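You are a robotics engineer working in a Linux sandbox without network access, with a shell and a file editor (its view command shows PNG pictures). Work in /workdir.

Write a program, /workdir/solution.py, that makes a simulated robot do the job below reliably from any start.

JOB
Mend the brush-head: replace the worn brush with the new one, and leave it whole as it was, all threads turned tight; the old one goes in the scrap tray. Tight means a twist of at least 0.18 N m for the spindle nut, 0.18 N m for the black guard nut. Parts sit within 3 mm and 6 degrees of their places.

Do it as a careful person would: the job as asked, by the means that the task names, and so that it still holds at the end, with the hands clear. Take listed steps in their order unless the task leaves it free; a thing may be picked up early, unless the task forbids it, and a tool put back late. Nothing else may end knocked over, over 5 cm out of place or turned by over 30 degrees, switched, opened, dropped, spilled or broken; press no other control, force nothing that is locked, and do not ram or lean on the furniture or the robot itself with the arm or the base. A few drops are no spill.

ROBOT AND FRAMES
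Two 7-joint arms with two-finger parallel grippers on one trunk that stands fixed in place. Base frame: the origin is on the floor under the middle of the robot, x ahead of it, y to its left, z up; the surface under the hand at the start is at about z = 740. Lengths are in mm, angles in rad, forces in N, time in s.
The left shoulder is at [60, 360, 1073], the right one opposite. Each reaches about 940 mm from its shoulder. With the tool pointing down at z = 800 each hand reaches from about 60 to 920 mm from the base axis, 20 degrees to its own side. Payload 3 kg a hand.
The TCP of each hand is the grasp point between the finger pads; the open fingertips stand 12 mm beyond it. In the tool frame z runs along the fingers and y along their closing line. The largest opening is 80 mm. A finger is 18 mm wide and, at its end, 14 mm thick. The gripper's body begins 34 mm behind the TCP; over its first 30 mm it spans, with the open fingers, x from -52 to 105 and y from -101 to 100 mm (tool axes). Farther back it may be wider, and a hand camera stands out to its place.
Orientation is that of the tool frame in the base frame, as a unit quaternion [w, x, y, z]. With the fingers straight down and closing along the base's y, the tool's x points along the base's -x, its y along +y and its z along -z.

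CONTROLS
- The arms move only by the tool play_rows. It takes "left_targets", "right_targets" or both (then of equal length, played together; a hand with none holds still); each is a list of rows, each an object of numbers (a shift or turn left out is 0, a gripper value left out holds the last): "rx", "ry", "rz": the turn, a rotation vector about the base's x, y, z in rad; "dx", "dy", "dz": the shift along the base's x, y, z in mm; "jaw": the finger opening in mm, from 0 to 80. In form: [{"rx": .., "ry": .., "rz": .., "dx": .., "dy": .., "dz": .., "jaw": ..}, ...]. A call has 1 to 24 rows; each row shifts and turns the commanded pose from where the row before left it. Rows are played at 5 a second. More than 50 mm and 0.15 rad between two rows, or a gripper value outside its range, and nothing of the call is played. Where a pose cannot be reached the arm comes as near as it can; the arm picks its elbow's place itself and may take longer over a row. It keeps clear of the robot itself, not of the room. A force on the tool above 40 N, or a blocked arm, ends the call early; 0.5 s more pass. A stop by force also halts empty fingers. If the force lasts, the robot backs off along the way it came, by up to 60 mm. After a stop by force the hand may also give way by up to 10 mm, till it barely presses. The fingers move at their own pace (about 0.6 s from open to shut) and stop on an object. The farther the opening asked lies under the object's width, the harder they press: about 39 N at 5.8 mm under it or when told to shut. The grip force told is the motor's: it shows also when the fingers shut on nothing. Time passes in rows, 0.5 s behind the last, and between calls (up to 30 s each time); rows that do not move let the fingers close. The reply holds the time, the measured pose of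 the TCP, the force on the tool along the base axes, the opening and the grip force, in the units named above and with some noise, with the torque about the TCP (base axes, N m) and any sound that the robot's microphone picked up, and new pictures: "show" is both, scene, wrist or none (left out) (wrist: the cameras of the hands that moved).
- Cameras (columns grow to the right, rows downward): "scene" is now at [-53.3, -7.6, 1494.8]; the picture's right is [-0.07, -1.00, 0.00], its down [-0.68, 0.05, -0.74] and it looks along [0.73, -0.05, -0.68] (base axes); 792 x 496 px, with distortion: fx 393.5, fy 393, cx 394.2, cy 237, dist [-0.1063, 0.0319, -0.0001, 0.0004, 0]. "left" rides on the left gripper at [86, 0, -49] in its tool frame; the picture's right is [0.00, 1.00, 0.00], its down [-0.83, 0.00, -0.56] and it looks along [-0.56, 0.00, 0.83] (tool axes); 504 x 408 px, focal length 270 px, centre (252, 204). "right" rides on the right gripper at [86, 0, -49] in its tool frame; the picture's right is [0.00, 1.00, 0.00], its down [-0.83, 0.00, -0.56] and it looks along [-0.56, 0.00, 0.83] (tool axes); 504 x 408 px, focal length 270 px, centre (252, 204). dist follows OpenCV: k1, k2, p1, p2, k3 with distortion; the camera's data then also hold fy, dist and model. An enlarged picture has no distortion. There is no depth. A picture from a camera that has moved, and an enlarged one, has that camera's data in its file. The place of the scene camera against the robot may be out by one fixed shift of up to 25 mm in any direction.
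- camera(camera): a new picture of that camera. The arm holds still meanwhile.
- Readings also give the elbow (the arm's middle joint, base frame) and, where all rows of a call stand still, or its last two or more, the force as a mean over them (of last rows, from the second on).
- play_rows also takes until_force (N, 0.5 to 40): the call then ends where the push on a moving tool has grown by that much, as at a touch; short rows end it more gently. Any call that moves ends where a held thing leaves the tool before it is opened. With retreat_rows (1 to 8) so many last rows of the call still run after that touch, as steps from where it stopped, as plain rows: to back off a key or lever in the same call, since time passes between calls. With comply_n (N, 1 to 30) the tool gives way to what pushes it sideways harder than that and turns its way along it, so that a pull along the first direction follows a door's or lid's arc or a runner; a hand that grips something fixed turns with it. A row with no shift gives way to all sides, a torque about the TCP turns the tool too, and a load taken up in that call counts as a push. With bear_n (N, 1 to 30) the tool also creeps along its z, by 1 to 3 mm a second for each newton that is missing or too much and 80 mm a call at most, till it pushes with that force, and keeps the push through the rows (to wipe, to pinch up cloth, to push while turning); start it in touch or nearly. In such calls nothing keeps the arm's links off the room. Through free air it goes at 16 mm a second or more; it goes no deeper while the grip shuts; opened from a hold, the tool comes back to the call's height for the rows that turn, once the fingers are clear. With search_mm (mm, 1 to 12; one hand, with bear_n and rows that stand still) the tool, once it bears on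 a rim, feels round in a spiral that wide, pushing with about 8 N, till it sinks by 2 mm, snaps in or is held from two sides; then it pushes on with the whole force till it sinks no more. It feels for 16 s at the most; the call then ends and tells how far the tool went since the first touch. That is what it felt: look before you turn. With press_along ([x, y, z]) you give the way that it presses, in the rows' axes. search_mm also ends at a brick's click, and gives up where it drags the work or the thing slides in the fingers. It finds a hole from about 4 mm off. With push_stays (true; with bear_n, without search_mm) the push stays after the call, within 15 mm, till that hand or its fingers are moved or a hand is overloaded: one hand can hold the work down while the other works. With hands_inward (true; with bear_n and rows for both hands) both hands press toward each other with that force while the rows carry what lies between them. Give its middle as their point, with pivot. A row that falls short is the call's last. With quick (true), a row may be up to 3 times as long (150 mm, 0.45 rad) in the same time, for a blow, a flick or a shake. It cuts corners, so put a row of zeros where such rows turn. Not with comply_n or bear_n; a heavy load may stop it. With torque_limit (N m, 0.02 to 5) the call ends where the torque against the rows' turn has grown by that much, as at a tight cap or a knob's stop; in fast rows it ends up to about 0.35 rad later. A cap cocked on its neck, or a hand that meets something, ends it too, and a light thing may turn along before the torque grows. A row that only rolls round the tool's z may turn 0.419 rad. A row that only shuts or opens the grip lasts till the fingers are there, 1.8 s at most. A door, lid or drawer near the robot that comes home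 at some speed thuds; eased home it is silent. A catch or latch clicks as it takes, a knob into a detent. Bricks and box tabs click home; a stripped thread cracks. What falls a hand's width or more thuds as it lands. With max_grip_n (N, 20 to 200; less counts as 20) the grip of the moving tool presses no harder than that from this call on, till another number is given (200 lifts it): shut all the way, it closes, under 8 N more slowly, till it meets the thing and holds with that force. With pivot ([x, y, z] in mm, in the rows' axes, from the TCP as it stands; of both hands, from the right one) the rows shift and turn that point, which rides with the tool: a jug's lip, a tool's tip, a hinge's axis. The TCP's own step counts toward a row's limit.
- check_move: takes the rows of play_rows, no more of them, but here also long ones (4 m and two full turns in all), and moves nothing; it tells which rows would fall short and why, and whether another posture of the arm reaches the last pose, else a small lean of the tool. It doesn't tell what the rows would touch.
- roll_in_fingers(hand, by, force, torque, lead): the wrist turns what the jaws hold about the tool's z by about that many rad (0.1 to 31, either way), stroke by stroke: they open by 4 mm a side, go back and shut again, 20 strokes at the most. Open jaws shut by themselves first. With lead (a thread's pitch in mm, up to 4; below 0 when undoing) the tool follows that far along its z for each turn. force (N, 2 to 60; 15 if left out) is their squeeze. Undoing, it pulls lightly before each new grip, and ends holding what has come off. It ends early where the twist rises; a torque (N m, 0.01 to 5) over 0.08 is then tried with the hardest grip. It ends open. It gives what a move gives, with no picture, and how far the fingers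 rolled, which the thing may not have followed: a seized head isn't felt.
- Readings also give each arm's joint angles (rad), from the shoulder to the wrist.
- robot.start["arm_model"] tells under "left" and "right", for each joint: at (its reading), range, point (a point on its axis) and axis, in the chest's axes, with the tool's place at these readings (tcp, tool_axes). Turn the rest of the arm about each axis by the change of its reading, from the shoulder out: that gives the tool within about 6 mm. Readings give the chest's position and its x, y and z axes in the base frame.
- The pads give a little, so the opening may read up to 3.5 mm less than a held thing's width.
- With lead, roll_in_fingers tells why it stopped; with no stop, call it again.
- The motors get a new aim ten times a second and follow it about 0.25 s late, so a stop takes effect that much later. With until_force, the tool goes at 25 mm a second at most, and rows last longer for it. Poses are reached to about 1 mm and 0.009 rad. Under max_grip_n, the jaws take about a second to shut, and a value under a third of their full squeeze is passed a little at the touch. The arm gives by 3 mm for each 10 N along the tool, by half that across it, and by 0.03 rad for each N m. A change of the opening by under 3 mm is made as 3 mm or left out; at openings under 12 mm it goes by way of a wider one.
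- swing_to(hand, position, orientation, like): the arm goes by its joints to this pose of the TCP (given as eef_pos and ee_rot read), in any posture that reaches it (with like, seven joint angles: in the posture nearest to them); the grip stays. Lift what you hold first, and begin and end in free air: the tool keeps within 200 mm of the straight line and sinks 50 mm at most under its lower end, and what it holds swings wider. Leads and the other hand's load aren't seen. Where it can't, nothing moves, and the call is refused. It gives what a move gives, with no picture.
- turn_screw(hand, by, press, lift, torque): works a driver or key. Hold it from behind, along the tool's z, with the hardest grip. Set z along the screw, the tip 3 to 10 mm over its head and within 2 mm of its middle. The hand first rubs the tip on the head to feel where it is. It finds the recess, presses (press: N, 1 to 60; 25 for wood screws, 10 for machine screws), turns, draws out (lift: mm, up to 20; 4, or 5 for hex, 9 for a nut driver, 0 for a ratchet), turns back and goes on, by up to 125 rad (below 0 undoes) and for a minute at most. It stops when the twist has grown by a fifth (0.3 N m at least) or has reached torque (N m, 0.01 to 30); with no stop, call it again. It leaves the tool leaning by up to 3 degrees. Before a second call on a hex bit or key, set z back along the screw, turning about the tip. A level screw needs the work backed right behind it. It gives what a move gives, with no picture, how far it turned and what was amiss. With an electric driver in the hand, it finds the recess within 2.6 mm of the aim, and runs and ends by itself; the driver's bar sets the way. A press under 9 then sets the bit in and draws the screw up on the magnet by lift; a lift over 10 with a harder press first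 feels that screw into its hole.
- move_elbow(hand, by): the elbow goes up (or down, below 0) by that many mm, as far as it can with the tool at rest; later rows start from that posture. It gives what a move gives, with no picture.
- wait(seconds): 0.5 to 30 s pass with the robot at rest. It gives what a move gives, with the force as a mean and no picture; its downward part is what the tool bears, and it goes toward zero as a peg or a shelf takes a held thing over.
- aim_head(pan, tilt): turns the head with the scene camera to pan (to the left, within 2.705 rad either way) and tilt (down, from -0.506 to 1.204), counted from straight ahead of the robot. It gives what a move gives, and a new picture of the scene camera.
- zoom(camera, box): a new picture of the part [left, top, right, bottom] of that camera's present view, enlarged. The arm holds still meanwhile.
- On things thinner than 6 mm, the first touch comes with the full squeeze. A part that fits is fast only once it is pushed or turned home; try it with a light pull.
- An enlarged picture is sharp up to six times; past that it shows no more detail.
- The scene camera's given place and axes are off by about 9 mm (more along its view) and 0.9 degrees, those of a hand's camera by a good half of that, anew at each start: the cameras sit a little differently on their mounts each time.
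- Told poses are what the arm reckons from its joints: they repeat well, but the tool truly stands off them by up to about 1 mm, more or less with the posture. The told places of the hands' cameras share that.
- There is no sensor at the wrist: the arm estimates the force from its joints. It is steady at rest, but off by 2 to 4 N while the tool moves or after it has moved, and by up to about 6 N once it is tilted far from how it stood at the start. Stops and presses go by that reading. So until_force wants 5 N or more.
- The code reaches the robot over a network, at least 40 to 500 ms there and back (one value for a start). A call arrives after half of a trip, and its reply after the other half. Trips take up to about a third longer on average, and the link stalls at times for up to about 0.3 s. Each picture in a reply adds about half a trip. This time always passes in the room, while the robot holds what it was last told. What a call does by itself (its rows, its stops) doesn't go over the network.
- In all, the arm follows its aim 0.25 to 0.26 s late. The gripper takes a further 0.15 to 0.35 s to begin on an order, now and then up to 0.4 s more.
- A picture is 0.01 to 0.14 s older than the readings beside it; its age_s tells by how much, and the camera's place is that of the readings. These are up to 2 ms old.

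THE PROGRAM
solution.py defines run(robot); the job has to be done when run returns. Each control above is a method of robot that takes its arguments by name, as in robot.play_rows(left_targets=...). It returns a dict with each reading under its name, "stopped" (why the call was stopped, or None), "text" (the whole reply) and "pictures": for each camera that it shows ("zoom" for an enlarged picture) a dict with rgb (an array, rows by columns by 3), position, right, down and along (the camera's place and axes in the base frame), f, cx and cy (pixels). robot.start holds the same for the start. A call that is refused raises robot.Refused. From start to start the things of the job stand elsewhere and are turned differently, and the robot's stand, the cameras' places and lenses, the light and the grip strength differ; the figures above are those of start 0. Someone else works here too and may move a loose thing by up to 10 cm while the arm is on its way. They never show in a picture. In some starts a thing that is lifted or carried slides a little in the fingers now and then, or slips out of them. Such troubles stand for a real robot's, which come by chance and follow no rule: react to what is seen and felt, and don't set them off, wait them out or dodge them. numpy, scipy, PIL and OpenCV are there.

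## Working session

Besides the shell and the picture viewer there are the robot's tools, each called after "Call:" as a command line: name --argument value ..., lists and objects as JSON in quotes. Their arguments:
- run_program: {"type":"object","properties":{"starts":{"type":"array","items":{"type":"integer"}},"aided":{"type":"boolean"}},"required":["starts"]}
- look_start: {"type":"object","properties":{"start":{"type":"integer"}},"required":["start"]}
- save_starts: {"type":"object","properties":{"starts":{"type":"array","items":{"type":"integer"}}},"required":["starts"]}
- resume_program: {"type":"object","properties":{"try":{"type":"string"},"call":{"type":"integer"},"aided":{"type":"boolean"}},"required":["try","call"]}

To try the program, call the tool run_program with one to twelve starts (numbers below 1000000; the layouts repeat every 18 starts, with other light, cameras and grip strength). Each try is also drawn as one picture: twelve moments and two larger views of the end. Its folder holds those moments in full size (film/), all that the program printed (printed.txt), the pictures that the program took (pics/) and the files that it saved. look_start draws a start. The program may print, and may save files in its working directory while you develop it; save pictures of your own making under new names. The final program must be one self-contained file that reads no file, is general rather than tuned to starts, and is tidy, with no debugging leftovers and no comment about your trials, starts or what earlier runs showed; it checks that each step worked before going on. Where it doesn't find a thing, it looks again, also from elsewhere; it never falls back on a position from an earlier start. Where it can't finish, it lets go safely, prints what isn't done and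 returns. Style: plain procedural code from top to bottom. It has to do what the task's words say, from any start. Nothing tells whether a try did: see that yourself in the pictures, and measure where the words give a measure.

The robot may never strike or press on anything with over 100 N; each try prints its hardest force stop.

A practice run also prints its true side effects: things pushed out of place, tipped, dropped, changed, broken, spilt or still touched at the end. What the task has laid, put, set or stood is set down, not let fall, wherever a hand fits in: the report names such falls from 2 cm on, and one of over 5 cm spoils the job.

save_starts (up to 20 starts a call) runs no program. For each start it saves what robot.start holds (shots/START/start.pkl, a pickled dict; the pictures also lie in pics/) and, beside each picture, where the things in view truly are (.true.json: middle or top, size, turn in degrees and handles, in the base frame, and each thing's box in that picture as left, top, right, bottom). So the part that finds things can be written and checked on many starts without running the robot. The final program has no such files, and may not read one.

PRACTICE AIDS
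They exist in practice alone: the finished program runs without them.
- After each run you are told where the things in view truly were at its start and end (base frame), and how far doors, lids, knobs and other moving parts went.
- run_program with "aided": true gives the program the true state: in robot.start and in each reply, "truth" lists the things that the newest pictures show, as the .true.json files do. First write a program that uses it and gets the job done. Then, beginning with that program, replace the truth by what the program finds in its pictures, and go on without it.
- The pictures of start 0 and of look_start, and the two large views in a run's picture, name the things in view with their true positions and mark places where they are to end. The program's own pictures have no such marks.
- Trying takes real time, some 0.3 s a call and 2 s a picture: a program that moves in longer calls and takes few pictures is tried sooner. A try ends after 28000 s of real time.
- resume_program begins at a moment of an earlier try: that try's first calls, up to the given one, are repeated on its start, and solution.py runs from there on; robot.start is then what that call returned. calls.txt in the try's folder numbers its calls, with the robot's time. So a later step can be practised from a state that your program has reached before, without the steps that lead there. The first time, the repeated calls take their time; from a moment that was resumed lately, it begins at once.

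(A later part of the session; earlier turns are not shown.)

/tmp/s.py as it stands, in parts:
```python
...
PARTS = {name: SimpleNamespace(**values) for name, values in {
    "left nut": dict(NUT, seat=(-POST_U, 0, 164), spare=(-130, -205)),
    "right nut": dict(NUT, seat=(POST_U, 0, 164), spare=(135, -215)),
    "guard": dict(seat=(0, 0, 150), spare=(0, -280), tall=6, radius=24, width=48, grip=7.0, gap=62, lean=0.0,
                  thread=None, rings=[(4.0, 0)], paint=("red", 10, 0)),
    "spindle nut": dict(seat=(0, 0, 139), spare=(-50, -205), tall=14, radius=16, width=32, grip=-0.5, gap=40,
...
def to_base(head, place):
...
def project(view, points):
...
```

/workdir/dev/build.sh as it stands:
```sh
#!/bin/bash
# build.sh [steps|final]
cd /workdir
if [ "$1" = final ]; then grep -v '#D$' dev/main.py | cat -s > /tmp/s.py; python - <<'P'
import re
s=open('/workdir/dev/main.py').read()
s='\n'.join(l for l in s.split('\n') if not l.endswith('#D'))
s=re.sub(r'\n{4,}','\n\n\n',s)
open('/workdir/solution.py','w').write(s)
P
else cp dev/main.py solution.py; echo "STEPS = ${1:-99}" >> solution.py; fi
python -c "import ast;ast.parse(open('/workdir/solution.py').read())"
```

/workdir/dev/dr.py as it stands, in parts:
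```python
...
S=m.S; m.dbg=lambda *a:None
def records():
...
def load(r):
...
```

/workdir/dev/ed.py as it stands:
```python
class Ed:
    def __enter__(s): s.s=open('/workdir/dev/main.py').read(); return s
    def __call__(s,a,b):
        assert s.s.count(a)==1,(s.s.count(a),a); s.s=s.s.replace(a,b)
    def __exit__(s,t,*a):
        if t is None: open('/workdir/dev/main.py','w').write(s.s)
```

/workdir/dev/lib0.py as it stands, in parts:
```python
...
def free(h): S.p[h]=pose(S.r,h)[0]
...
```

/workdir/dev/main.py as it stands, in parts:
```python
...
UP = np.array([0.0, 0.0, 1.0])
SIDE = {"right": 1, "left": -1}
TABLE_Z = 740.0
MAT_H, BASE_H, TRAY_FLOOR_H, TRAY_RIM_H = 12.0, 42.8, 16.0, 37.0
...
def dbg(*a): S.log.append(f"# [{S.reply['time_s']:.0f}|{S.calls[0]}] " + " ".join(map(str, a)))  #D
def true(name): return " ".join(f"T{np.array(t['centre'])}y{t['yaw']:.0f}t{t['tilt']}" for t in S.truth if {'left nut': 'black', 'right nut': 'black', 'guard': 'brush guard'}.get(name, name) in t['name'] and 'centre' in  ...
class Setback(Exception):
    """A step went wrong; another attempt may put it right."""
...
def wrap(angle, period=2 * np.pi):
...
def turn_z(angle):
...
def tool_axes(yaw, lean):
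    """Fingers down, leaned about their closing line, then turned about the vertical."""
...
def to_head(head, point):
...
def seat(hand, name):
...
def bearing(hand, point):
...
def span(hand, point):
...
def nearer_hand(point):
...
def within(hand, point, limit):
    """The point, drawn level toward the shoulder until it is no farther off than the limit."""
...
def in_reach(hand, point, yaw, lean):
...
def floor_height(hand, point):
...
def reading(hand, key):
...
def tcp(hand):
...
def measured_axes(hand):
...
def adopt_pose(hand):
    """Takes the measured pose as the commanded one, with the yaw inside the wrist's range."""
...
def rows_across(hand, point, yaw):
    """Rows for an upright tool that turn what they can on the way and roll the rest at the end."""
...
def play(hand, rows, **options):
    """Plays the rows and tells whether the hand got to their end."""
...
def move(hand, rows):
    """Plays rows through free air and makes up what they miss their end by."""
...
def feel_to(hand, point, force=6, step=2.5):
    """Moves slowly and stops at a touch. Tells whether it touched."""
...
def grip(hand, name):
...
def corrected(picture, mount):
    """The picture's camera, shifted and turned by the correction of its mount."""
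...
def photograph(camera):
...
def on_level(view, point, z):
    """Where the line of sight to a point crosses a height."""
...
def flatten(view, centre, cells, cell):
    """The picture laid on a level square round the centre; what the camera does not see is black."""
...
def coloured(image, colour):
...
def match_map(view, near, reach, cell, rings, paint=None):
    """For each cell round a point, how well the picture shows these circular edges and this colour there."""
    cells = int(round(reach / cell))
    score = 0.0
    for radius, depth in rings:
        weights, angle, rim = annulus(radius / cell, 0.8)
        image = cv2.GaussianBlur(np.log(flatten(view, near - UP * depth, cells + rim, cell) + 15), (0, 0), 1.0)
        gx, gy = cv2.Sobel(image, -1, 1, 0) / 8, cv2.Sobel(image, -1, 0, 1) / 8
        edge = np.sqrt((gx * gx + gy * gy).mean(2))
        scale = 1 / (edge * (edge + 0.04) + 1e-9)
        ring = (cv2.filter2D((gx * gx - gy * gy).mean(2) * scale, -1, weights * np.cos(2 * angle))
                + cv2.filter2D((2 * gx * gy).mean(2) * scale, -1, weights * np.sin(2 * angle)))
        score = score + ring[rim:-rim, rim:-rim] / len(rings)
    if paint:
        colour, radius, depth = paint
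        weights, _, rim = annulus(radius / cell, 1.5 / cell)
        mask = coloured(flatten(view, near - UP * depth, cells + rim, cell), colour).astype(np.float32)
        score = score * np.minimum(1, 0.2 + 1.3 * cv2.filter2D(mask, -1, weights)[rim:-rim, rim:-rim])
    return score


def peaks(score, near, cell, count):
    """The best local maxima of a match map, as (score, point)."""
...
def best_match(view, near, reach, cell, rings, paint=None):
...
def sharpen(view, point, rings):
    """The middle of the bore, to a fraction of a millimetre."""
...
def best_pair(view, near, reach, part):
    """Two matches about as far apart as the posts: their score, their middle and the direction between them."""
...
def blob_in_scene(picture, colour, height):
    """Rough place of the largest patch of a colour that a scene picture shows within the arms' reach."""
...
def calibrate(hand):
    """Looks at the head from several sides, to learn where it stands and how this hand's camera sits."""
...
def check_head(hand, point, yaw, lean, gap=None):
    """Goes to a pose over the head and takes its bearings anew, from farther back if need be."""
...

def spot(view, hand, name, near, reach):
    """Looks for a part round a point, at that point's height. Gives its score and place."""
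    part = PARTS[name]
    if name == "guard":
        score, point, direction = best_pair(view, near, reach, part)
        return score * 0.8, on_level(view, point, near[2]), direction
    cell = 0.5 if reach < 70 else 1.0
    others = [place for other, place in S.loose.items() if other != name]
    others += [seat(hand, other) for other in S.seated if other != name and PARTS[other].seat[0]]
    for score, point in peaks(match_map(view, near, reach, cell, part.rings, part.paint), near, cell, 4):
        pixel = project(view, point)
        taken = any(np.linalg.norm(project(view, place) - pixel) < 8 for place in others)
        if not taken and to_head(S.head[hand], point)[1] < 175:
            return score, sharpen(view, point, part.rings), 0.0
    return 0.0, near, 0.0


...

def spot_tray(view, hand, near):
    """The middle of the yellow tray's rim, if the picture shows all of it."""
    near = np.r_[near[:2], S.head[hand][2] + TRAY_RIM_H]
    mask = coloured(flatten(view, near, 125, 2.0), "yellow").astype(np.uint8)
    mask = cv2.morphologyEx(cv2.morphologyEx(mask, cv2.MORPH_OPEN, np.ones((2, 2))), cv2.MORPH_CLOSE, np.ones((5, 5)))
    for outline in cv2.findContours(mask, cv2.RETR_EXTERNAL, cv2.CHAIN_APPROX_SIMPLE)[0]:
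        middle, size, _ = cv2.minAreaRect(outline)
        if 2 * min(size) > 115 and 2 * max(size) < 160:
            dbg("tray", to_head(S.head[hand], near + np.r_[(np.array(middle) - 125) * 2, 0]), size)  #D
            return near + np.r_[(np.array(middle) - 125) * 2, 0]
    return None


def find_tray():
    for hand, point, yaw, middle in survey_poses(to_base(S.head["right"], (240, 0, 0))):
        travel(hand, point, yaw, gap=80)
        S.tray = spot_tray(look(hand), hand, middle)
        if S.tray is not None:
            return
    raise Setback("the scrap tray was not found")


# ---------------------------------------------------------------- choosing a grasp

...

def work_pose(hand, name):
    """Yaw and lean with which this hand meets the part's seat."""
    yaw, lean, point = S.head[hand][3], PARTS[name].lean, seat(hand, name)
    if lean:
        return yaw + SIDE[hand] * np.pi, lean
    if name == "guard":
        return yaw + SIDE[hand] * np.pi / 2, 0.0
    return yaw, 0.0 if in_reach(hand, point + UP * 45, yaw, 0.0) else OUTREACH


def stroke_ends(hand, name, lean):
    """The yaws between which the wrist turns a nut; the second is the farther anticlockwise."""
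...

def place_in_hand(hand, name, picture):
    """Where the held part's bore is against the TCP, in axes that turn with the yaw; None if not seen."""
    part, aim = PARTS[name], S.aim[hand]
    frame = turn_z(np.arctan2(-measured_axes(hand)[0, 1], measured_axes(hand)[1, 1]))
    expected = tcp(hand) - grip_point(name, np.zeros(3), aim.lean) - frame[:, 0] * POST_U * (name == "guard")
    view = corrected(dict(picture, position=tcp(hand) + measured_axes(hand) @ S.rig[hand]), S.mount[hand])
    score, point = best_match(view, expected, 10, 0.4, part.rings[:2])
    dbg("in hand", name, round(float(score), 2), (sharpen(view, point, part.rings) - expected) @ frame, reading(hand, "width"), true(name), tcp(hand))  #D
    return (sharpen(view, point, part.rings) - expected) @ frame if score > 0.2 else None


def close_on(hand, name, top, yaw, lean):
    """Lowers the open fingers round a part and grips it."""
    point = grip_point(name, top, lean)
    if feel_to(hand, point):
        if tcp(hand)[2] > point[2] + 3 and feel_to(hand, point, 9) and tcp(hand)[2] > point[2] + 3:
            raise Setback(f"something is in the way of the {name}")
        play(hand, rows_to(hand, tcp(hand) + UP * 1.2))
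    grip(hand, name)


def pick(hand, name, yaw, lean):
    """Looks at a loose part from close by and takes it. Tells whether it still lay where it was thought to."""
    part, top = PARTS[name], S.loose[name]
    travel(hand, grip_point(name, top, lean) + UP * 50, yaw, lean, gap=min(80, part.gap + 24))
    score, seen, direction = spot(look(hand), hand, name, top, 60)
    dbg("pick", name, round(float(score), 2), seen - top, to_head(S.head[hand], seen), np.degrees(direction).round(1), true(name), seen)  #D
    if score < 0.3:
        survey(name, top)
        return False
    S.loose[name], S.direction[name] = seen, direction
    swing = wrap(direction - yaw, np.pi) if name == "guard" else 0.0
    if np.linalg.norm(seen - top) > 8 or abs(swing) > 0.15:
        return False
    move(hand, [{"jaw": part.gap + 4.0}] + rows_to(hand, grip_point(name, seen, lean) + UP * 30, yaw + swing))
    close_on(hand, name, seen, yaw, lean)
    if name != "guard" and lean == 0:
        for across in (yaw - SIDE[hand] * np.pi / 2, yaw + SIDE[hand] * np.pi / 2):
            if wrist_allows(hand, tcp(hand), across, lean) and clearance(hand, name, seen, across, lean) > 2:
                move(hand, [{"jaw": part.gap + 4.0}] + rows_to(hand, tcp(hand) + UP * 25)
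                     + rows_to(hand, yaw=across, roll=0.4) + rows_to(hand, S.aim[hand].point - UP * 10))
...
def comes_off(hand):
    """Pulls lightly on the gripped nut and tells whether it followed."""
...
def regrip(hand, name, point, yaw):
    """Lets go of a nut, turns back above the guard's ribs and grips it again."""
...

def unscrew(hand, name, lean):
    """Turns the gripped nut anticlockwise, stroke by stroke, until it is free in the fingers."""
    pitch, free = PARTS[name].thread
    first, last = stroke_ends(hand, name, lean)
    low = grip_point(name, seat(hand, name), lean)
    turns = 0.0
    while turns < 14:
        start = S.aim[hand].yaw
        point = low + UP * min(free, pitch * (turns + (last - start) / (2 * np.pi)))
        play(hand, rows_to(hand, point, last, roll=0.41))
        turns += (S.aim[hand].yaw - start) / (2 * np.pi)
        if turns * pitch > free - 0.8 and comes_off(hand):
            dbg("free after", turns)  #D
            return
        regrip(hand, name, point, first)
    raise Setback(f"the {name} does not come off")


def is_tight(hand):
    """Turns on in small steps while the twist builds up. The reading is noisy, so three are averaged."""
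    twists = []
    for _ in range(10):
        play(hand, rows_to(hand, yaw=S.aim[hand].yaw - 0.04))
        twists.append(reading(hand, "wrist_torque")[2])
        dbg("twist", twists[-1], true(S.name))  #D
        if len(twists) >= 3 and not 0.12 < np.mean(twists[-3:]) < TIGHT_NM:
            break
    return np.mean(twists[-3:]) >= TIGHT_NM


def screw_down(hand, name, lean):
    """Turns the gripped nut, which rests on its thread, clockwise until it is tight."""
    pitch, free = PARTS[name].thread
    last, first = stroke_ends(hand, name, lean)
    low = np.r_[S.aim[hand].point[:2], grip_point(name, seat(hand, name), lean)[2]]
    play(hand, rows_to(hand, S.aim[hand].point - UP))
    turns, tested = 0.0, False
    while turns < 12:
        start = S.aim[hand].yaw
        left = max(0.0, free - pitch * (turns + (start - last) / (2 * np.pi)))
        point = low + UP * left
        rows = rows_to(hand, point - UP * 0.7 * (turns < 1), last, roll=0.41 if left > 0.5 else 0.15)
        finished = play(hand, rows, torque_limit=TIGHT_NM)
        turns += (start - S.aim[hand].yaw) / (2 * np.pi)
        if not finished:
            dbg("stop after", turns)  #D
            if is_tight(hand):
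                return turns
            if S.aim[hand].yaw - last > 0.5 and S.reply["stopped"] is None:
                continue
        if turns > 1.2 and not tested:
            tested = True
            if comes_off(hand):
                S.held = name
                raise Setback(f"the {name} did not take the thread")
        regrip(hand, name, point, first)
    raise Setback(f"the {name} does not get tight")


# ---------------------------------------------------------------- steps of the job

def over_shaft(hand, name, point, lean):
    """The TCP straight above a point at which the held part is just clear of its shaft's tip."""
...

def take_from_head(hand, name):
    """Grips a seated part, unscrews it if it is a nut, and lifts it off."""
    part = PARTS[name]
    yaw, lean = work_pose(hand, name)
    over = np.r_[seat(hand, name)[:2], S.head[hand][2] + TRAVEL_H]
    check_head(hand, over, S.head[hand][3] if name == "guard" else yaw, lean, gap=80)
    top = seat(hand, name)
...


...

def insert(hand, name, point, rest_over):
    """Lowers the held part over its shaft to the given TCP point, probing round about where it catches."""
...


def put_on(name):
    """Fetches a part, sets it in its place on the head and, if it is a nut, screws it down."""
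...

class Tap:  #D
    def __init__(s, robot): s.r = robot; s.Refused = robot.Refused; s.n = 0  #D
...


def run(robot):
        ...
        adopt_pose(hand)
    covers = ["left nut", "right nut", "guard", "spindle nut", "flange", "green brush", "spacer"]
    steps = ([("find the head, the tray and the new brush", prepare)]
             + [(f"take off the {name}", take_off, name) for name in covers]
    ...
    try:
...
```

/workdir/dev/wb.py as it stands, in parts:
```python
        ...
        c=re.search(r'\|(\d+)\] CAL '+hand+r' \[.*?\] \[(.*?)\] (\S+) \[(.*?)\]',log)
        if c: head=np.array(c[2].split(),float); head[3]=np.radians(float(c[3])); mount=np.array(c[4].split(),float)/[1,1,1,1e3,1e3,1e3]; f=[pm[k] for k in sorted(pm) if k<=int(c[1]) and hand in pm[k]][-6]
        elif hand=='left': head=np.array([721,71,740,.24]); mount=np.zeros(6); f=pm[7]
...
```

```bash
cd /workdir/dev; sed -i "s/        if c: head=np.array(c\[2\]/        if c and len([k for k in pm if k<=int(c[1]) and hand in pm[k]])<6: continue\n        if c: head=np.array(c[2]/" wb.py; python wb.py 2>&1 | grep -v -i warn; grep -m2 CAL ../runs/016_start100/log.txt | cut -c1-200; ls ../runs/016_start100/pics/*.png | wc -l
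```

```text
129 [ 0.03 -0.18  0.04 -0.04  0.58 -0.18  0.19 -0.34]
mat | nut-mat | guard-mat | table-mat
[ 0.01  0.    0.04 -0.04  0.55 -0.16  0.21 -0.36]
[0.04 0.05 0.   0.   0.01 0.01 0.01 0.01]
[-0.11 -0.18  0.03 -0.05  0.52 -0.18  0.19 -0.38]
[ 0.09  0.08  0.05 -0.03  0.58 -0.15  0.23 -0.34]
raw nut std [0.04 0.05]
# [21|17] CAL left [5, 3, 4, 3, 3, 3] [684.03  65.52 739.94   0.12] 6.78 [-3.25  2.21  0.66 -6.39  1.44  5.36] 0.36 0.8 T[684.  65. 840.]y-83t0
# [42|30] CAL right [5, 3, 4, 4, 3, 4] [684.6   65.62 740.62   0.12] 6.59 [-3.56 -6.88  2.9  10.8  -2.79  6.88] 0.67 1.7 T[684.  65. 840.]y-83t0
68
```

```bash
cd /workdir/dev; cat > col.py <<'E'
from dr import *
import collections
D=collections.defaultdict(list)
for r in records():
    V=load(r); t=r['truth']; name=r['name']; p=m.PARTS[name]
    if 8<t['tilt']<172 or name=='guard' and 0: continue
    for v,h in zip(V,r['hands']):
        if v is None: continue
        def col(pts):
            px=m.project(v,np.array(pts,float)); ok=(np.abs(px-[252,140])<[248,136]).all(1); px=px[ok].round().astype(int)
            c=np.log(v.rgb[px[:,1],px[:,0]]+5.); return np.c_[c[:,[0,2]]-c[:,[1]],c[:,1]]
        mat=col(m.to_base(S.head[h],[(u,w,12) for u in range(-300,301,10) for w in(-120,-100,-80,-60,-40) if abs(u)>130]))
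        if len(mat)<10: continue
        a=np.arange(0,6.28,.2); c=col(np.array(t['centre'])+np.c_[p.paint[1]*np.cos(a),p.paint[1]*np.sin(a),0*a+p.tall/2-(p.paint[2] if t['tilt']<90 else 2)])
        if len(c)>10: D[name[-5:] if name.endswith('t nut') else name].append(np.r_[np.median(c,0)-np.median(mat,0)])
for k,v in D.items(): v=np.array(v); print(k,len(v),'r',np.percentile(v[:,0],[0,10,50,90,100]),'b',np.percentile(v[:,1],[0,10,50,90,100]),'lum',np.percentile(v[:,2],[0,50,100]))
E
python col.py
```

```text
t nut 5 r [-0.73 -0.71 -0.64  0.44  0.67] b [-0.69 -0.68 -0.65 -0.13 -0.06] lum [-1.21 -0.95 -0.1 ]
guard 20 r [0.22 0.33 0.52 0.66 0.66] b [-0.22 -0.22 -0.16 -0.1  -0.07] lum [-0.72 -0.42  0.19]
spindle nut 20 r [-0.02  0.05  0.25  0.3   0.3 ] b [-0.88 -0.85 -0.78 -0.47 -0.03] lum [-0.53  0.11  0.77]
flange 10 r [-0.02 -0.02  0.02  0.05  0.05] b [-0.07 -0.07 -0.04 -0.01  0.05] lum [-0.12  0.41  0.79]
green brush 25 r [-0.76 -0.76 -0.74 -0.71 -0.7 ] b [-0.58 -0.57 -0.56 -0.54 -0.54] lum [0.04 0.1  0.16]
worn brush 25 r [0.08 0.09 0.09 0.41 0.64] b [-0.2  -0.2  -0.19 -0.15 -0.07] lum [-0.49  0.14  0.3 ]
new brush 17 r [0.43 0.43 0.45 0.46 0.46] b [-0.45 -0.45 -0.43 -0.43 -0.42] lum [-0.37 -0.3  -0.1 ]
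spacer 5 r [-0.44 -0.43 -0.33 -0.23 -0.19] b [0.23 0.25 0.3  0.35 0.36] lum [-0.01  0.02  0.17]
```

```bash
cd /workdir/dev; cp main.py main_v1b.py; cat > /tmp/e1.py <<'EOF'
import sys; sys.path.insert(0,'/workdir/dev')
from ed import Ed
def between(rep,a,b,new):
    i=rep.s.index(a); j=rep.s.index(b,i); assert rep.s.count(a)==1,a; rep.s=rep.s[:i]+new+rep.s[j:]
with Ed() as rep:
    rep("from types import SimpleNamespace\n","from copy import copy\nfrom itertools import product\nfrom types import SimpleNamespace\n")
    between(rep,"MAT_H, BASE_H,","np.set_printoptions",'''MAT_H, BASE_H, TRAY_FLOOR_H, TRAY_RIM_H = 12.0, 42.8, 16.0, 37.0
MAT_FRONT_V = -145.0
TRAVEL_H = 210.0                # with the TCP this high, an upright part in the fingers clears the head
POST_U, POST_H, SPINDLE_H = 78.0, 159.0, 136.0
SCREWS = [(u, v, BASE_H) for u in (-90.0, 90.0) for v in (-40.0, 40.0)]
SCREW_RINGS = [(3.8, 0)]
SLANT = np.radians(45)          # lean that keeps the palm off the spindle when gripping a low part
OUTREACH = np.radians(-12)      # lean that gains some reach
BACKWARD = np.radians(-22)      # farthest lean the other way at which the camera clears the bench
FULL_STRETCH = 708.0            # farthest comfortable distance from shoulder to wrist
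TIGHT_NM = 0.35
ATTEMPTS = 8

# Ranges of log(red / green) and log(blue / green).
COLOURS = {
    "grey": (-0.12, 0.18, -0.2, 0.12), "brass": (0.0, 0.45, -1.5, -0.45), "green": (-2.0, -0.3, -2.0, -0.2),
    "blue": (-2.0, -0.12, 0.14, 2.0), "brown": (0.3, 0.65, -0.7, -0.28), "beige": (0.02, 0.18, -0.3, -0.09),
    "red": (0.15, 1.0, -0.32, 0.02), "yellow": (0.05, 0.4, -2.0, -0.6),
}

# seat: place on the head; spare: where it waits meanwhile; drums: its body as (radius, from depth, to depth);
# width, sink, gap, lean: what the fingers shut to, how deep they reach, their opening and the tool's lean;
# shifts: how far off its middle it may be gripped when it lies awkwardly; rings: its plainest circular edges
# as (radius, depth); paint: (colour, radius, depth); thread: its pitch and how far over its seat it is free.
NUT = dict(tall=14, radius=14, drums=[(14, 0, 10), (7.5, 10, 14)], width=28, sink=12.0, gap=34, lean=0.0,
           shifts=[0], rings=[(3.4, 0), (13.5, 0), (14, 10)], paint=("grey", 8.5, 0), thread=(1.0, 6.0))
BRUSH = dict(tall=28, radius=44, drums=[(15, 0, 12), (43, 12, 28)], width=30, sink=10.3, gap=44, lean=SLANT,
             shifts=[31, -31], rings=[(6.6, 0), (14.5, 0), (21, 12), (43, 12)], thread=None)
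PARTS = {name: SimpleNamespace(**values) for name, values in {
    "left nut": dict(NUT, seat=(-POST_U, 0, 164), spare=(-130, -205)),
    "right nut": dict(NUT, seat=(POST_U, 0, 164), spare=(135, -215)),
    "guard": dict(seat=(0, 0, 150), spare=(0, -280), tall=6, radius=24, drums=[], width=48, sink=5.0, gap=62,
                  lean=0.0, shifts=[0, 40, -40, 80, -80], rings=[(4.0, 0)], paint=("red", 10, 0), thread=None),
    "spindle nut": dict(NUT, seat=(0, 0, 139), spare=(-50, -205), radius=16, drums=[(16, 0, 10), (8, 10, 14)],
                        width=32, sink=12.5, gap=40, rings=[(4.4, 0), (15.5, 0), (16, 10)], paint=("brass", 10, 0),
                        thread=(1.25, 7.0)),
    "flange": dict(seat=(0, 0, 125), spare=(45, -210), tall=11, radius=26, drums=[(14, 0, 8), (26, 8, 11)],
                   width=28, sink=7.0, gap=40, lean=0.0, shifts=[0, 19], rings=[(6.6, 0), (13.5, 0), (25.8, 8)],
                   paint=("grey", 20, 8), thread=None),
    "green brush": dict(BRUSH, seat=(0, 0, 114), spare=(0, -104), paint=("green", 33, 12)),
    "spacer": dict(seat=(0, 0, 86), spare=(100, -118), tall=12, radius=14, drums=[(14, 0, 12)], width=28, sink=10.3,
                   gap=44, lean=SLANT, shifts=[0], rings=[(6.6, 0), (13.7, 0)], paint=("blue", 10, 0), thread=None),
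    "worn brush": dict(BRUSH, seat=(0, 0, 74), spare=(200, -95), rings=BRUSH["rings"][:3], paint=("beige", 29, 12)),
    "new brush": dict(BRUSH, seat=(0, 0, 74), spare=(-200, -95), paint=("brown", 33, 12)),
}.items()}

# aim: commanded pose of each hand; mount, tint: corrections of its camera; head: (x, y, table z, turn) as that
# hand sees it; seated: parts on the head and how far over their seats; loose: last seen poses of the others;
# held: the part in the fingers and its pose in the tool's frame; failed: grasps that did not work.
S = SimpleNamespace()
''')
    between(rep,"def tool_axes(","def to_base(",'''def tool_axes(yaw, lean, bank=0.0):
    """Fingers down, leaned about their closing line, that line tipped by the bank, all turned about the vertical."""
    return Rotation.from_euler("ZXY", [yaw, bank, lean]).as_matrix() @ np.diag([-1.0, 1.0, -1.0])


def yaw_of(axes):
    return np.arctan2(-axes[0, 1], axes[1, 1])


def upright(top, yaw=0.0):
    """The pose of a part that lies the right way up. The guard's length runs along the yaw."""
    return SimpleNamespace(top=top, axes=turn_z(yaw))


''')
    between(rep,"def floor_height(","# ------",'''def floor_under(hand, point):
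    """The point on the mat or the table that lies under this one."""
    u, v, _ = to_head(S.head[hand], point)
    return to_base(S.head[hand], (u, v, MAT_H if abs(u) < 360 and 0 < v - MAT_FRONT_V < 300 else 0.0))


def lies_flat(name):
    """Tells whether a loose part lies the right way up on the mat or the table."""
    pose = S.loose[name]
    floor = floor_under(nearer_hand(pose.top), pose.top)
    return pose.axes[2, 2] > 0.999 and abs(pose.top[2] - PARTS[name].tall - floor[2]) < 3


def other_parts(hand, name):
    """The poses of all parts but this one."""
    poses = {other: upright(seat(hand, other), S.head[hand][3] + np.pi / 2) for other in S.seated}
    return {other: pose for other, pose in {**poses, **S.loose}.items() if other != name}


''')
    between(rep,"def adopt_pose(","def rows_across(",'''def adopt_pose(hand):
    """Takes the measured pose as the commanded one, with the yaw inside the wrist's range."""
    axes = measured_axes(hand)
    middle = bearing(hand, tcp(hand)) + SIDE[hand] * np.pi / 4
    S.aim[hand] = SimpleNamespace(point=tcp(hand), axes=axes, yaw=middle + wrap(yaw_of(axes) - middle),
                                  lean=np.arctan2(axes[2, 0], -axes[2, 2]),
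                                  bank=np.arcsin(axes[2, 1]) if abs(axes[2, 1]) > 0.04 else 0.0)


def rows_to(hand, point=None, yaw=None, lean=None, bank=0.0, step=45.0, roll=0.135):
    """Rows from the commanded pose to a new one, which becomes the commanded pose."""
    aim = S.aim[hand]
    point = aim.point if point is None else np.array(point, float)
    start = np.array([aim.yaw, aim.lean, aim.bank])
    end = np.r_[aim.yaw if yaw is None else yaw, start[1:] if lean is None else (lean, bank)]
    only_rolls = np.abs([start[1:], end[1:]]).max() < 0.02 and np.linalg.norm(point - aim.point) < 2.5
    turn = np.linalg.norm(end - start) / (roll if only_rolls else min(roll, 0.11 if start[2] or end[2] else 0.135))
    count = int(np.ceil(max(1, turn, np.linalg.norm(point - aim.point) / step)))
    rows = []
    for share in np.arange(1, count + 1) / count:
        axes = tool_axes(*(start + (end - start) * share))
        values = np.r_[(point - aim.point) / count, Rotation.from_matrix(axes @ aim.axes.T).as_rotvec()]
        rows.append(dict(zip(ROW_KEYS, values.round(6).tolist())))
        aim.axes = axes
    aim.point, (aim.yaw, aim.lean, aim.bank) = point, end
    return rows


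''')
    rep('SIDE = {"right": 1, "left": -1}\n','SIDE = {"right": 1, "left": -1}\nOTHER = {"right": "left", "left": "right"}\nROW_KEYS = ("dx", "dy", "dz", "rx", "ry", "rz")\n')
    between(rep,'    if S.held and reading(hand, "width") <',"def move(",'''    if S.held and S.held.hand == hand and ("left the tool" in (S.reply["stopped"] or "")
                                           or reading(hand, "width") < S.held.width - 9):
        name = S.held.name
        S.loose[name] = upright(tcp(hand))
        let_go(hand, 80)
        raise Setback(f"the {name} slipped out of the fingers")
    return arrived


''')
    between(rep,"def grip(","# ------",'''def grip(hand, name, width=None):
    """Shuts the fingers and makes sure that they have met the part."""
    width = width or PARTS[name].width
    play(hand, [{"jaw": 0}], max_grip_n=40)
    shut = reading(hand, "width")
    if not 0.8 * width < shut < 1.09 * width:
        let_go(hand, max(shut + 8, PARTS[name].gap))
        raise Setback(f"the fingers shut to {shut} mm, which is not the {name}")


def hold(hand, name, pose):
    """Notes that the part, which has this pose now, rides with the tool from here on."""
    aim = S.aim[hand]
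    S.seated.pop(name, None)
    S.loose.pop(name, None)
    S.held = SimpleNamespace(name=name, hand=hand, width=reading(hand, "width"),
                             top=(pose.top - aim.point) @ aim.axes, axes=aim.axes.T @ pose.axes)


def let_go(hand, gap):
    S.held = None
    play(hand, [{"jaw": min(80.0, float(gap))}])


def travel_level(hand):
    """The height at which the hand crosses the bench; a part held off its middle needs more."""
    table = S.head[hand][2] if hand in S.head else TABLE_Z
    return table + TRAVEL_H + (2 * max(0.0, np.linalg.norm(S.held.top) - 6) if S.held else 0.0)


def rows_up(hand):
    """Rows straight up to the travelling height."""
    rise = travel_level(hand) - S.aim[hand].point[2]
    return rows_to(hand, S.aim[hand].point + UP * rise, step=25 if S.held else 40) + [{"dz": 0}] if rise > 2 else []


def rows_over(hand, point, yaw, lean, bank):
    """Rows up and across to the pose above a point; a change of lean is made well inside the arm's reach."""
    rows = rows_up(hand)
    aim = S.aim[hand]
    over = np.r_[point[:2], max(point[2], travel_level(hand))]
    if abs(lean - aim.lean) > 0.02 or aim.bank:
        if abs(aim.lean) > 0.02 or aim.bank:
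            rows += rows_to(hand, within(hand, aim.point, 740), lean=0.0)
        rows += rows_across(hand, within(hand, over, 740), yaw)
    if max(abs(lean), abs(aim.lean), abs(bank)) < 0.02:
        return rows + rows_across(hand, over, yaw)
    return rows + rows_to(hand, over, yaw, lean, bank)


def raise_elbow(hand):
    """Long turns of the wrist swing the elbow aside, where the shoulder may run into its stops."""
    joints = reading(hand, "joint angles")
    if abs(np.sin(joints[1]) * np.sin(joints[2])) > 0.25 and abs(S.aim[hand].lean) < 0.3:
        middle = bearing(hand, tcp(hand)) + SIDE[hand] * np.pi / 4
        yaw = np.clip(S.aim[hand].yaw, middle - 1, middle + 1)
        move(hand, rows_up(hand) + rows_to(hand, yaw=yaw, roll=0.4))
        S.reply = S.robot.move_elbow(hand=hand, by=150)
        dbg("elbow", joints, reading(hand, "joint angles"), S.reply["stopped"])  #D


def rest(hand):
    """Takes a hand out of the way of the work and of the other arm, into an easy posture."""
    home = np.array([450.0, -470.0 * SIDE[hand], 1100.0])
    if np.linalg.norm(tcp(hand) - home) < 20:
        return
    rows = rows_up(hand)
    if abs(S.aim[hand].lean) > 0.02 or S.aim[hand].bank:
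        rows += rows_to(hand, within(hand, S.aim[hand].point, 700) + UP * 50, lean=0.0)
    rows += rows_to(hand, yaw=np.clip(S.aim[hand].yaw, -1.5, 1.5), roll=0.4)
    arrived = play(hand, rows + rows_across(hand, home, 0.0))
    if not arrived:
        move(hand, rows_to(hand, np.r_[tcp(hand)[:2], home[2] - 50]))
    if not arrived or np.abs(reading(hand, "joint angles")[[0, 2, 4]]).max() > 1.2:
        S.reply = S.robot.swing_to(hand=hand, position=home.tolist(), orientation=[0, 0, 1, 0],
                                   like=[float(angle) for angle in S.robot.start[f"{hand}_joint angles"]])
        dbg("SWING", arrived, reading(hand, "joint angles"), S.reply["stopped"])  #D
        adopt_pose(hand)


def travel(hand, point, yaw, lean=0.0, gap=None, bank=0.0):
    """Goes up, over and down to a pose."""
    rest(OTHER[hand])
    if np.linalg.norm((point - tcp(hand))[:2]) > 100:
        raise_elbow(hand)
    rows = rows_over(hand, point, yaw, lean, bank)
    if gap is not None:
        rows[-1]["jaw"] = min(80.0, float(gap))
    move(hand, rows)
    if S.aim[hand].point[2] - point[2] > 2:
        move(hand, rows_to(hand, point, step=35))


def can_travel(hand, point, yaw, lean, bank=0.0):
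    """Asks the robot whether the arm can go that way."""
    rest(OTHER[hand])
    aim = copy(S.aim[hand])
    rows = rows_over(hand, point, yaw, lean, bank) + rows_to(hand, point)
    S.aim[hand] = aim
    merged = []
    for steps in np.array_split([[row.get(key, 0) for key in ROW_KEYS] for row in rows], min(len(rows), 12)):
        turn = Rotation.identity()
        for step in steps:
            turn = Rotation.from_rotvec(step[3:]) * turn
        merged.append(dict(zip(ROW_KEYS, np.r_[steps[:, :3].sum(0), turn.as_rotvec()].tolist())))
    return "every row is in reach" in S.robot.check_move(**{hand + "_targets": merged})["text"]


''')
    between(rep,"def photograph(","def project(",'''def photograph(hand, box=None):
    """A picture from a hand's camera, or an enlarged part of one, without its colour cast."""
    if box is None:
        picture = S.robot.camera(camera=hand)["pictures"][hand]
    else:
        picture = S.robot.zoom(camera=hand, box=box)["pictures"]["zoom"]
    return dict(picture, rgb=(picture["rgb"] / S.tint[hand]).astype(np.float32))


def look(hand, box=None):
    return corrected(photograph(hand, box), S.mount[hand])


''')
    rep("cv2.INTER_CUBIC).astype(np.float32)","cv2.INTER_CUBIC).clip(0)")
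    rep('''        mask = coloured(flatten(view, near - UP * depth, cells + rim, cell), colour).astype(np.float32)
''','''        mask = painted(flatten(view, near - UP * depth, cells + rim, cell), colour).astype(np.float32)
''')
    rep('''def annulus(''','''def painted(image, colour):
    """Where the image may show a part of this colour; metal glares white at times."""
    return coloured(image, colour) | (image.min(-1) > 200) & (colour in ("brass", "grey"))


def annulus(''')
    rep('''def find_head():''','''def learn_tint(hand):
    """Takes the grey mat in front of the head as the measure of this camera's colour cast."""
    strip = flatten(look(hand), to_base(S.head[hand], (0, -70, MAT_H)), 50, 5.0)[np.r_[0:22, 79:101], 44:57]
    strip = strip[strip.min(-1) > 0]
    if len(strip) > 50:
        S.tint[hand] = S.tint[hand] * np.median(strip / strip[:, 1:2], axis=0)
    dbg("tint", hand, S.tint[hand], len(strip))  #D


def find_head():''')
    rep('''        picture = photograph("scene") if pan is None else S.robot.aim_head(pan=pan, tilt=tilt)["pictures"]["scene"]
        rough = blob_in_scene(picture, "green", 100)''','''        reply = S.robot.camera(camera="scene") if pan is None else S.robot.aim_head(pan=pan, tilt=tilt)
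        rough = blob_in_scene(reply["pictures"]["scene"], "green", 100)''')
    rep('''760), 0.0, gap=80)
''','''760), 0.0, gap=80)
            learn_tint(hand)
''')
    rep('''np.radians(lean), gap=80)
''','''np.radians(lean), gap=80)
        if not pictures:
            learn_tint(hand)
''')
EOF
python /tmp/e1.py
```

```text
(no output)
```

```bash
cd /workdir; python -c "import ast;ast.parse(open('dev/main.py').read())"; grep -n "^def \|^# ---" dev/main.py | awk -F'[(:]' '{printf "%s:%s; ",$1,$2}' | sed 's/def //g; s/-\{10,\}//g'; echo; diff <(grep -c . solution.py) <(grep -c . dev/main_v1b.py); sed -n '/^def learn_tint/,/^def sight_marks/p' dev/main.py
```

```text
71:dbg; 72:true; 79:#  geometry; 81:wrap; 85:turn_z; 89:tool_axes; 94:yaw_of; 98:upright; 103:to_base; 107:to_head; 111:seat; 115:shoulder; 119:bearing; 124:span; 128:nearer_hand; 132:within; 137:in_reach; 143:floor_under; 149:lies_flat; 156:other_parts; 162:#  moving; 164:reading; 168:tcp; 172:measured_axes; 176:adopt_pose; 185:rows_to; 204:rows_across; 212:play; 238:move; 250:feel_to; 255:grip; 265:hold; 274:let_go; 279:travel_level; 285:rows_up; 291:rows_over; 305:raise_elbow; 316:rest; 335:travel; 348:can_travel; 363:#  seeing; 365:corrected; 374:photograph; 383:look; 387:project; 392:on_level; 397:flatten; 405:coloured; 412:painted; 417:annulus; 425:match_map; 446:peaks; 457:best_match; 461:sharpen; 466:best_pair; 479:#  finding the head; 481:blob_in_scene; 496:learn_tint; 505:find_head; 528:sight_marks; 541:fit_sightings; 560:calibrate; 586:refresh_head; 599:check_head; 613:#  finding loose things; 615:spot; 632:survey_poses; 645:survey; 662:spot_tray; 675:find_tray; 684:#  choosing a grasp; 686:gripper_points; 697:obstacles; 722:clearance; 737:grip_point; 745:wrist_allows; 755:choose_yaw; 767:work_pose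; 777:stroke_ends; 786:#  taking and setting down; 788:place_in_hand; 799:close_on; 809:pick; 837:set_down; 850:park; 860:fetch; 881:#  threads; 883:comes_off; 894:regrip; 906:unscrew; 924:is_tight; 936:screw_down; 965:#  steps of the job; 967:over_shaft; 974:take_from_head; 996:take_off; 1005:scrap; 1030:insert; 1047:put_on; 1090:make_safe; 1103:persist; 1119:prepare; 1140:run; 
1c1
< 829
---
> 873
def learn_tint(hand):
    """Takes the grey mat in front of the head as the measure of this camera's colour cast."""
    strip = flatten(look(hand), to_base(S.head[hand], (0, -70, MAT_H)), 50, 5.0)[np.r_[0:22, 79:101], 44:57]
    strip = strip[strip.min(-1) > 0]
    if len(strip) > 50:
        S.tint[hand] = S.tint[hand] * np.median(strip / strip[:, 1:2], axis=0)
    dbg("tint", hand, S.tint[hand], len(strip))  #D


def find_head():
    """Finds the green brush in the scene picture, then the pair of black nuts with a hand's camera."""
    nut = PARTS["left nut"]
    for pan, tilt in ((None, None), (0.0, 0.75), (0.4, 0.8), (-0.4, 0.8)):
        reply = S.robot.camera(camera="scene") if pan is None else S.robot.aim_head(pan=pan, tilt=tilt)
        rough = blob_in_scene(reply["pictures"]["scene"], "green", 100)
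        dbg("rough", rough, true("green"))  #D
        if rough is None:
            continue
        hand = nearer_hand(rough)
        S.head[hand] = np.r_[rough[:2], TABLE_Z, 0.0]
        for u, v in ((0, -10), (40, -60), (-40, 30)):
            travel(hand, within(hand, to_base(S.head[hand], (u, v, 295)), 760), 0.0, gap=80)
            learn_tint(hand)
            score, middle, direction = best_pair(look(hand), to_base(S.head[hand], (0, 0, nut.seat[2])), 90, nut)
            dbg("pair", score, middle, np.degrees(wrap(direction + np.pi / 2, np.pi)))  #D
            if score > 0.3:
                head = np.r_[middle - UP * nut.seat[2], wrap(direction + np.pi / 2, np.pi)]
                S.head = {name: head.copy() for name in SIDE}
                return hand
    raise Setback("the brush-head was not found")


def sight_marks(view, head, reach):
```

```bash
cd /workdir/dev; cat >> ed.py <<'E'
def between(rep,a,b,new):
    assert rep.s.count(a)==1,(rep.s.count(a),a); i=rep.s.index(a); j=rep.s.index(b,i+len(a)); rep.s=rep.s[:i]+new+rep.s[j:]
E
cat > /tmp/e2.py <<'EOF'
import sys; sys.path.insert(0,'/workdir/dev')
from ed import *
with Ed() as rep:
    between(rep,"def spot(view","def spot_tray(",'''def spot(hand, name, reach):
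    """Looks for a part that lies flat near its known place and notes where it is. Tells whether it was seen."""
    part, near, view = PARTS[name], S.loose[name].top, look(hand)
    if name == "guard":
        score, point, yaw = best_pair(view, near, reach, part)
        point = on_level(view, point, near[2])
    else:
        score, point = best_match(view, near, reach, 0.5, part.rings, part.paint)
        point, yaw = sharpen(view, point, part.rings), 0.0
    dbg("spot", name, round(float(score), 2), point - near, to_head(S.head[hand], point), np.degrees(yaw).round(1), true(name), point)  #D
    seen = score > (0.2 if np.linalg.norm(point - near) < 4 else 0.35)
    if seen:
        S.loose[name] = upright(point, yaw)
    return seen


def survey_poses(first):
    """Poses from which the hands' cameras see a point and then the whole bench, the nearer parts first."""
    def pose(hand, place, turn):
        point = within(hand, to_base(S.head[hand], (*place, 270)), 770)
        yaw = S.head[hand][3] + SIDE[hand] * np.radians(turn)
        return hand, point, yaw, point + turn_z(yaw) @ [80.0, 0, 0]

    stops = [(30, -200, 0), (240, -90, 0), (260, -240, 0), (130, 30, 180), (100, -150, 180), (330, 0, 180),
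             (480, -180, 0), (60, 90, 90), (300, -220, 180)]
    poses = [pose(hand, (SIDE[hand] * u, v), turn) for hand in SIDE for u, v, turn in stops]
    hand = nearer_hand(first)
    above = pose(hand, to_head(S.head[hand], first)[:2] - [0, 10], 0)
    return [above] + sorted(poses, key=lambda found: np.linalg.norm((found[3] - first)[:2]))


''')
    between(rep,"# ---------------------------------------------------------------- choosing a grasp","def work_pose(",'''# ---------------------------------------------------------------- finding a part however it lies

def edges_of(name):
    """Samples of a part's edges about its middle: points, tangents and the normals of the faces that meet there."""
    part = PARTS[name]
    radial = np.array([turn_z(angle)[:, 0] for angle in np.arange(16) * np.pi / 8])
    samples = []

    def add(points, outward, depth, facing, convex=True):
        face = UP * facing
        points = points + UP * (part.tall / 2 - depth)
        samples.append(np.broadcast_arrays(points, np.cross(UP, outward), face, outward if convex else face))

    for depth, facing in ((0, 1), (part.tall, -1)):
        for u in (-POST_U, POST_U) if name == "guard" else (0,):
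            add(radial * part.rings[0][0] + [u, 0, 0], radial, depth, facing, False)
        for radius, *ends in part.drums:
            add(radial * (radius - 0.3), radial, ends[facing < 0], facing)
            if radius > 40:
                add(radial * 21, radial, ends[facing < 0], facing, False)
        for sign in (-1, 1) if name == "guard" else ():
            along, across = sign * np.eye(3)[:2]
            add(np.linspace(-90, 90, 16)[:, None] * along + 24 * across, across, depth, facing)
            add(np.linspace(-20, 20, 8)[:, None] * across + 95 * along, along, depth, facing)
            add(np.linspace(-45, 45, 16)[:, None] * along + (22 + 2 * facing) * across, across, -8, 1, facing > 0)
    return np.concatenate(samples, axis=1).astype(np.float32)


def edge_field(view, near, blur):
    """The picture's edges, blurred by so many mm at a point: its scale, and strength times doubled direction."""
    scale = min(1.0, 1.2 * np.linalg.norm(near - view.centre) / (view.f * blur))
    image = cv2.resize(view.rgb, None, fx=scale, fy=scale, interpolation=cv2.INTER_AREA)
    strength, doubled = edges_in(image)
    return scale, doubled / (cv2.dilate(strength, np.ones((3, 3))) + 0.025)[..., None]


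def agreement(name, edges, views, fields, middles, turns):
    """For each of many poses, how much of the part's visible edges the pictures show, and how much there is."""
    points, tangents, faces, flanks = edges
    shown = total = 0.0
    for view, (scale, field) in zip(views, fields):
        rays = np.einsum("nij,ni->nj", turns, view.centre - middles).astype(np.float32)[:, None] - points
        visible = np.maximum((rays * faces).sum(2), (rays * flanks).sum(2)) > 0
        for radius, *ends in PARTS[name].drums:
            a, b = [np.maximum(0, (PARTS[name].tall / 2 - depth - points[:, 2]) / rays[..., 2]) for depth in ends]
            nearest = -(rays * points)[..., :2].sum(2) / (rays[..., :2] ** 2).sum(2)
            nearest = np.clip(nearest, np.minimum(a, b), np.maximum(a, b))[..., None]
            visible &= (a == b) | (np.linalg.norm((points + nearest * rays)[..., :2], axis=2) > radius - 0.5)
        to_camera = (turns.transpose(0, 2, 1) @ view.axes).astype(np.float32)
        local, along = -rays @ to_camera, tangents @ to_camera
        flat = local[..., :2] / local[..., 2:]
        x, y = np.moveaxis(along[..., :2] - flat * along[..., 2:], -1, 0)
        pixels = ((view.middle + view.f * flat + 0.5) * scale - 0.5).astype(np.float32)
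        cosine, sine = np.moveaxis(cv2.remap(field, pixels[..., 0], pixels[..., 1], cv2.INTER_LINEAR), -1, 0)
        length = np.hypot(x, y) + 1e-6
        shown = shown + (visible * np.maximum((y * y - x * x) * cosine - 2 * x * y * sine, 0) / length).sum(1)
        total = total + (visible * length).sum(1)
    return shown, total


def fit_pose(name, views, near, finest):
    """The pose near a point that best explains the pictures, by a random search from coarse to fine."""
    part, edges, random = PARTS[name], edges_of(name), np.random.default_rng(0)
    ray = (near - views[0].centre) / np.linalg.norm(near - views[0].centre)
    blurs = np.geomspace(max(2.5, edges[0, :, 0].max() / 9), finest, 7)
    fields = [[edge_field(view, near, blur) for view in views] for blur in blurs]
    fits, count = [], 2000
    for tilt in (0, np.pi / 2, np.pi):
        turns = Rotation.from_euler("ZX", np.c_[random.uniform(-np.pi, np.pi, count), np.full(count, tilt)])
        turns = (Rotation.from_rotvec(random.normal(0, 0.15, (count, 3))) * turns).as_matrix()
        middles = near + random.normal(0, part.radius / 3.5, (count, 3)) + ray * random.normal(0, 14, (count, 1))
        middles += turns[:, :, 0] * random.normal(0, 45, (count, 1)) * (name == "guard")
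        for level in np.repeat(range(len(blurs)), 2):
            shown, total = agreement(name, edges, views, fields[level], middles, turns)
            merits = shown - 0.25 * total
            kept = np.repeat(np.argsort(-merits)[:25], 12)
            best = merits[kept[0]], shown[kept[0]] / total[kept[0]], middles[kept[0]], turns[kept[0]]
            steps = blurs[level] * random.normal(0, 1, (2, 300, 3)) * np.tile(np.linspace(0, 1, 12), 25)[:, None]
            middles = middles[kept] + steps[0]
            turns = Rotation.from_rotvec(steps[1] * 1.3 / min(part.radius, 35)).as_matrix() @ turns[kept]
        fits.append(best)
    merit, score, middle, axes = max(fits, key=lambda fit: fit[0])
    S.fits = [(round(float(f[0])), round(float(np.degrees(np.arccos(f[3][2, 2]))))) for f in fits]  #D
    return SimpleNamespace(score=score, middle=middle, axes=axes)


def is_plausible(hand, name, views, fit):
    """Tells whether a fit has the part's colour and lies on the bench, where no other part is."""
    part = PARTS[name]
    colour, radius, depth = part.paint
    ring = np.array([turn_z(angle) @ [radius, 0, part.tall / 2 - depth] for angle in np.arange(24) * np.pi / 12])
    shares = []
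    for view in views:
        pixels = project(view, fit.middle + ring @ fit.axes.T).astype(np.float32)
        shares.append(painted(cv2.remap(view.rgb, pixels[None], None, cv2.INTER_LINEAR), colour).mean())
    for other, pose in other_parts(hand, name).items():
        x, y, z = (fit.middle - pose.top) @ pose.axes
        if np.hypot(x, y) < 12 and -PARTS[other].tall < z < 0:
            return False
    u, v, h = to_head(S.head[hand], fit.middle)
    return max(shares) > 0.4 and h > -12 and (v < 180 or u > 40)


def suspects(hand, name, view, middle):
    """Rough fits of the part to whatever has its size and colour in a picture, the best first."""
    part, head = PARTS[name], S.head[hand]
    cell, rings, paint = part.radius / 6, [(0.97 * part.radius, 0)], (*part.paint[:2], 0)
    known = [project(view, pose.top - UP * PARTS[other].tall / 2) for other, pose in other_parts(hand, name).items()]
    near = np.r_[middle[:2], head[2] + MAT_H + 0.7 * part.tall]
    found = [(score, point) for score, point in peaks(match_map(view, near, 240, cell, rings, paint), near, cell, 12)
             if np.linalg.norm(known - project(view, point), axis=1).min() > 9 and to_head(head, point)[1] < 300][:5]
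    for height in (70, 115, 160):
        near = to_base(head, (0, 0, height))
        found += peaks(match_map(view, near, 110, cell, rings, paint), near, cell, 2)
    fits = [fit_pose(name, [view], point, 1.0) for score, point in found if score > 0.2]
    return sorted((fit for fit in fits if fit.score > 0.36 and is_plausible(hand, name, [view], fit)),
                  key=lambda fit: -fit.score)


def views_round(hand, name, near):
    """Enlarged pictures of a place from several sides."""
    size = 125 if name == "guard" else 1.3 * PARTS[name].radius + 25
    views = []
    for turn in (-50, 20, 90, 160):
        yaw = bearing(hand, near) + SIDE[hand] * np.radians(turn)
        point = np.r_[near[:2], max(travel_level(hand), near[2] + 40 + size)] - turn_z(yaw) @ [30.0, 0, 0]
        travel(hand, within(hand, point, 780), yaw, gap=80)
        axes = measured_axes(hand)
        camera = corrected(S.robot.start["pictures"][hand], np.zeros(6))
        camera.centre, camera.axes = tcp(hand) + axes @ S.rig[hand].centre, axes @ S.rig[hand].axes
        pixel = project(camera, near)
        half = camera.f * size / ((near - camera.centre) @ camera.axes[:, 2])
        if np.all(np.abs(pixel - camera.middle) < camera.middle - half / 3):
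            box = np.r_[np.maximum(pixel - half, 0), np.minimum(pixel + half, camera.rgb.shape[1::-1])]
            views.append(look(hand, [int(edge) for edge in box]))
    return views


def note_pose(hand, name, fit):
    """Enters a fitted part as seated or loose."""
    part, axes = PARTS[name], fit.axes
    if name != "guard":
        axis = axes[:, 2] * (np.sign(axes[2, 2]) if name == "spacer" else 1)
        axes = Rotation.from_euler("ZY", [np.arctan2(axis[1], axis[0]), np.arccos(np.clip(axis[2], -1, 1))]).as_matrix()
    top = fit.middle + axes[:, 2] * part.tall / 2
    *aside, rise = top - seat(hand, name)
    askew = abs(wrap(yaw_of(axes) - S.head[hand][3] - np.pi / 2, np.pi)) * POST_U * (name == "guard")
    S.loose[name] = upright(top, yaw_of(axes)) if axes[2, 2] > 0.997 else SimpleNamespace(top=top, axes=axes)
    if lies_flat(name):
        top[2] = floor_under(hand, top)[2] + part.tall
    elif np.hypot(*aside) + askew < 3.5 and axes[2, 2] > 0.99 and rise < 2 + (part.thread[1] if part.thread else 0):
        del S.loose[name]
        S.seated[name] = max(rise, 0.0) if part.thread else 0.0


def locate(name):
    """Searches for a loose part, beginning where it was last known to be, and finds out how it lies."""
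    tried = []
    for hand, point, yaw, middle in survey_poses(S.loose[name].top):
        travel(hand, point, yaw, gap=80)
        rough = [fit for fit in suspects(hand, name, look(hand), middle)
                 if all(np.linalg.norm((fit.middle - place)[:2]) > 10 for place in tried)]
        dbg("suspects", name, [(round(float(f.score), 2), to_head(S.head[hand], f.middle).round()) for f in rough], true(name))  #D
        if rough:
            tried.append(rough[0].middle)
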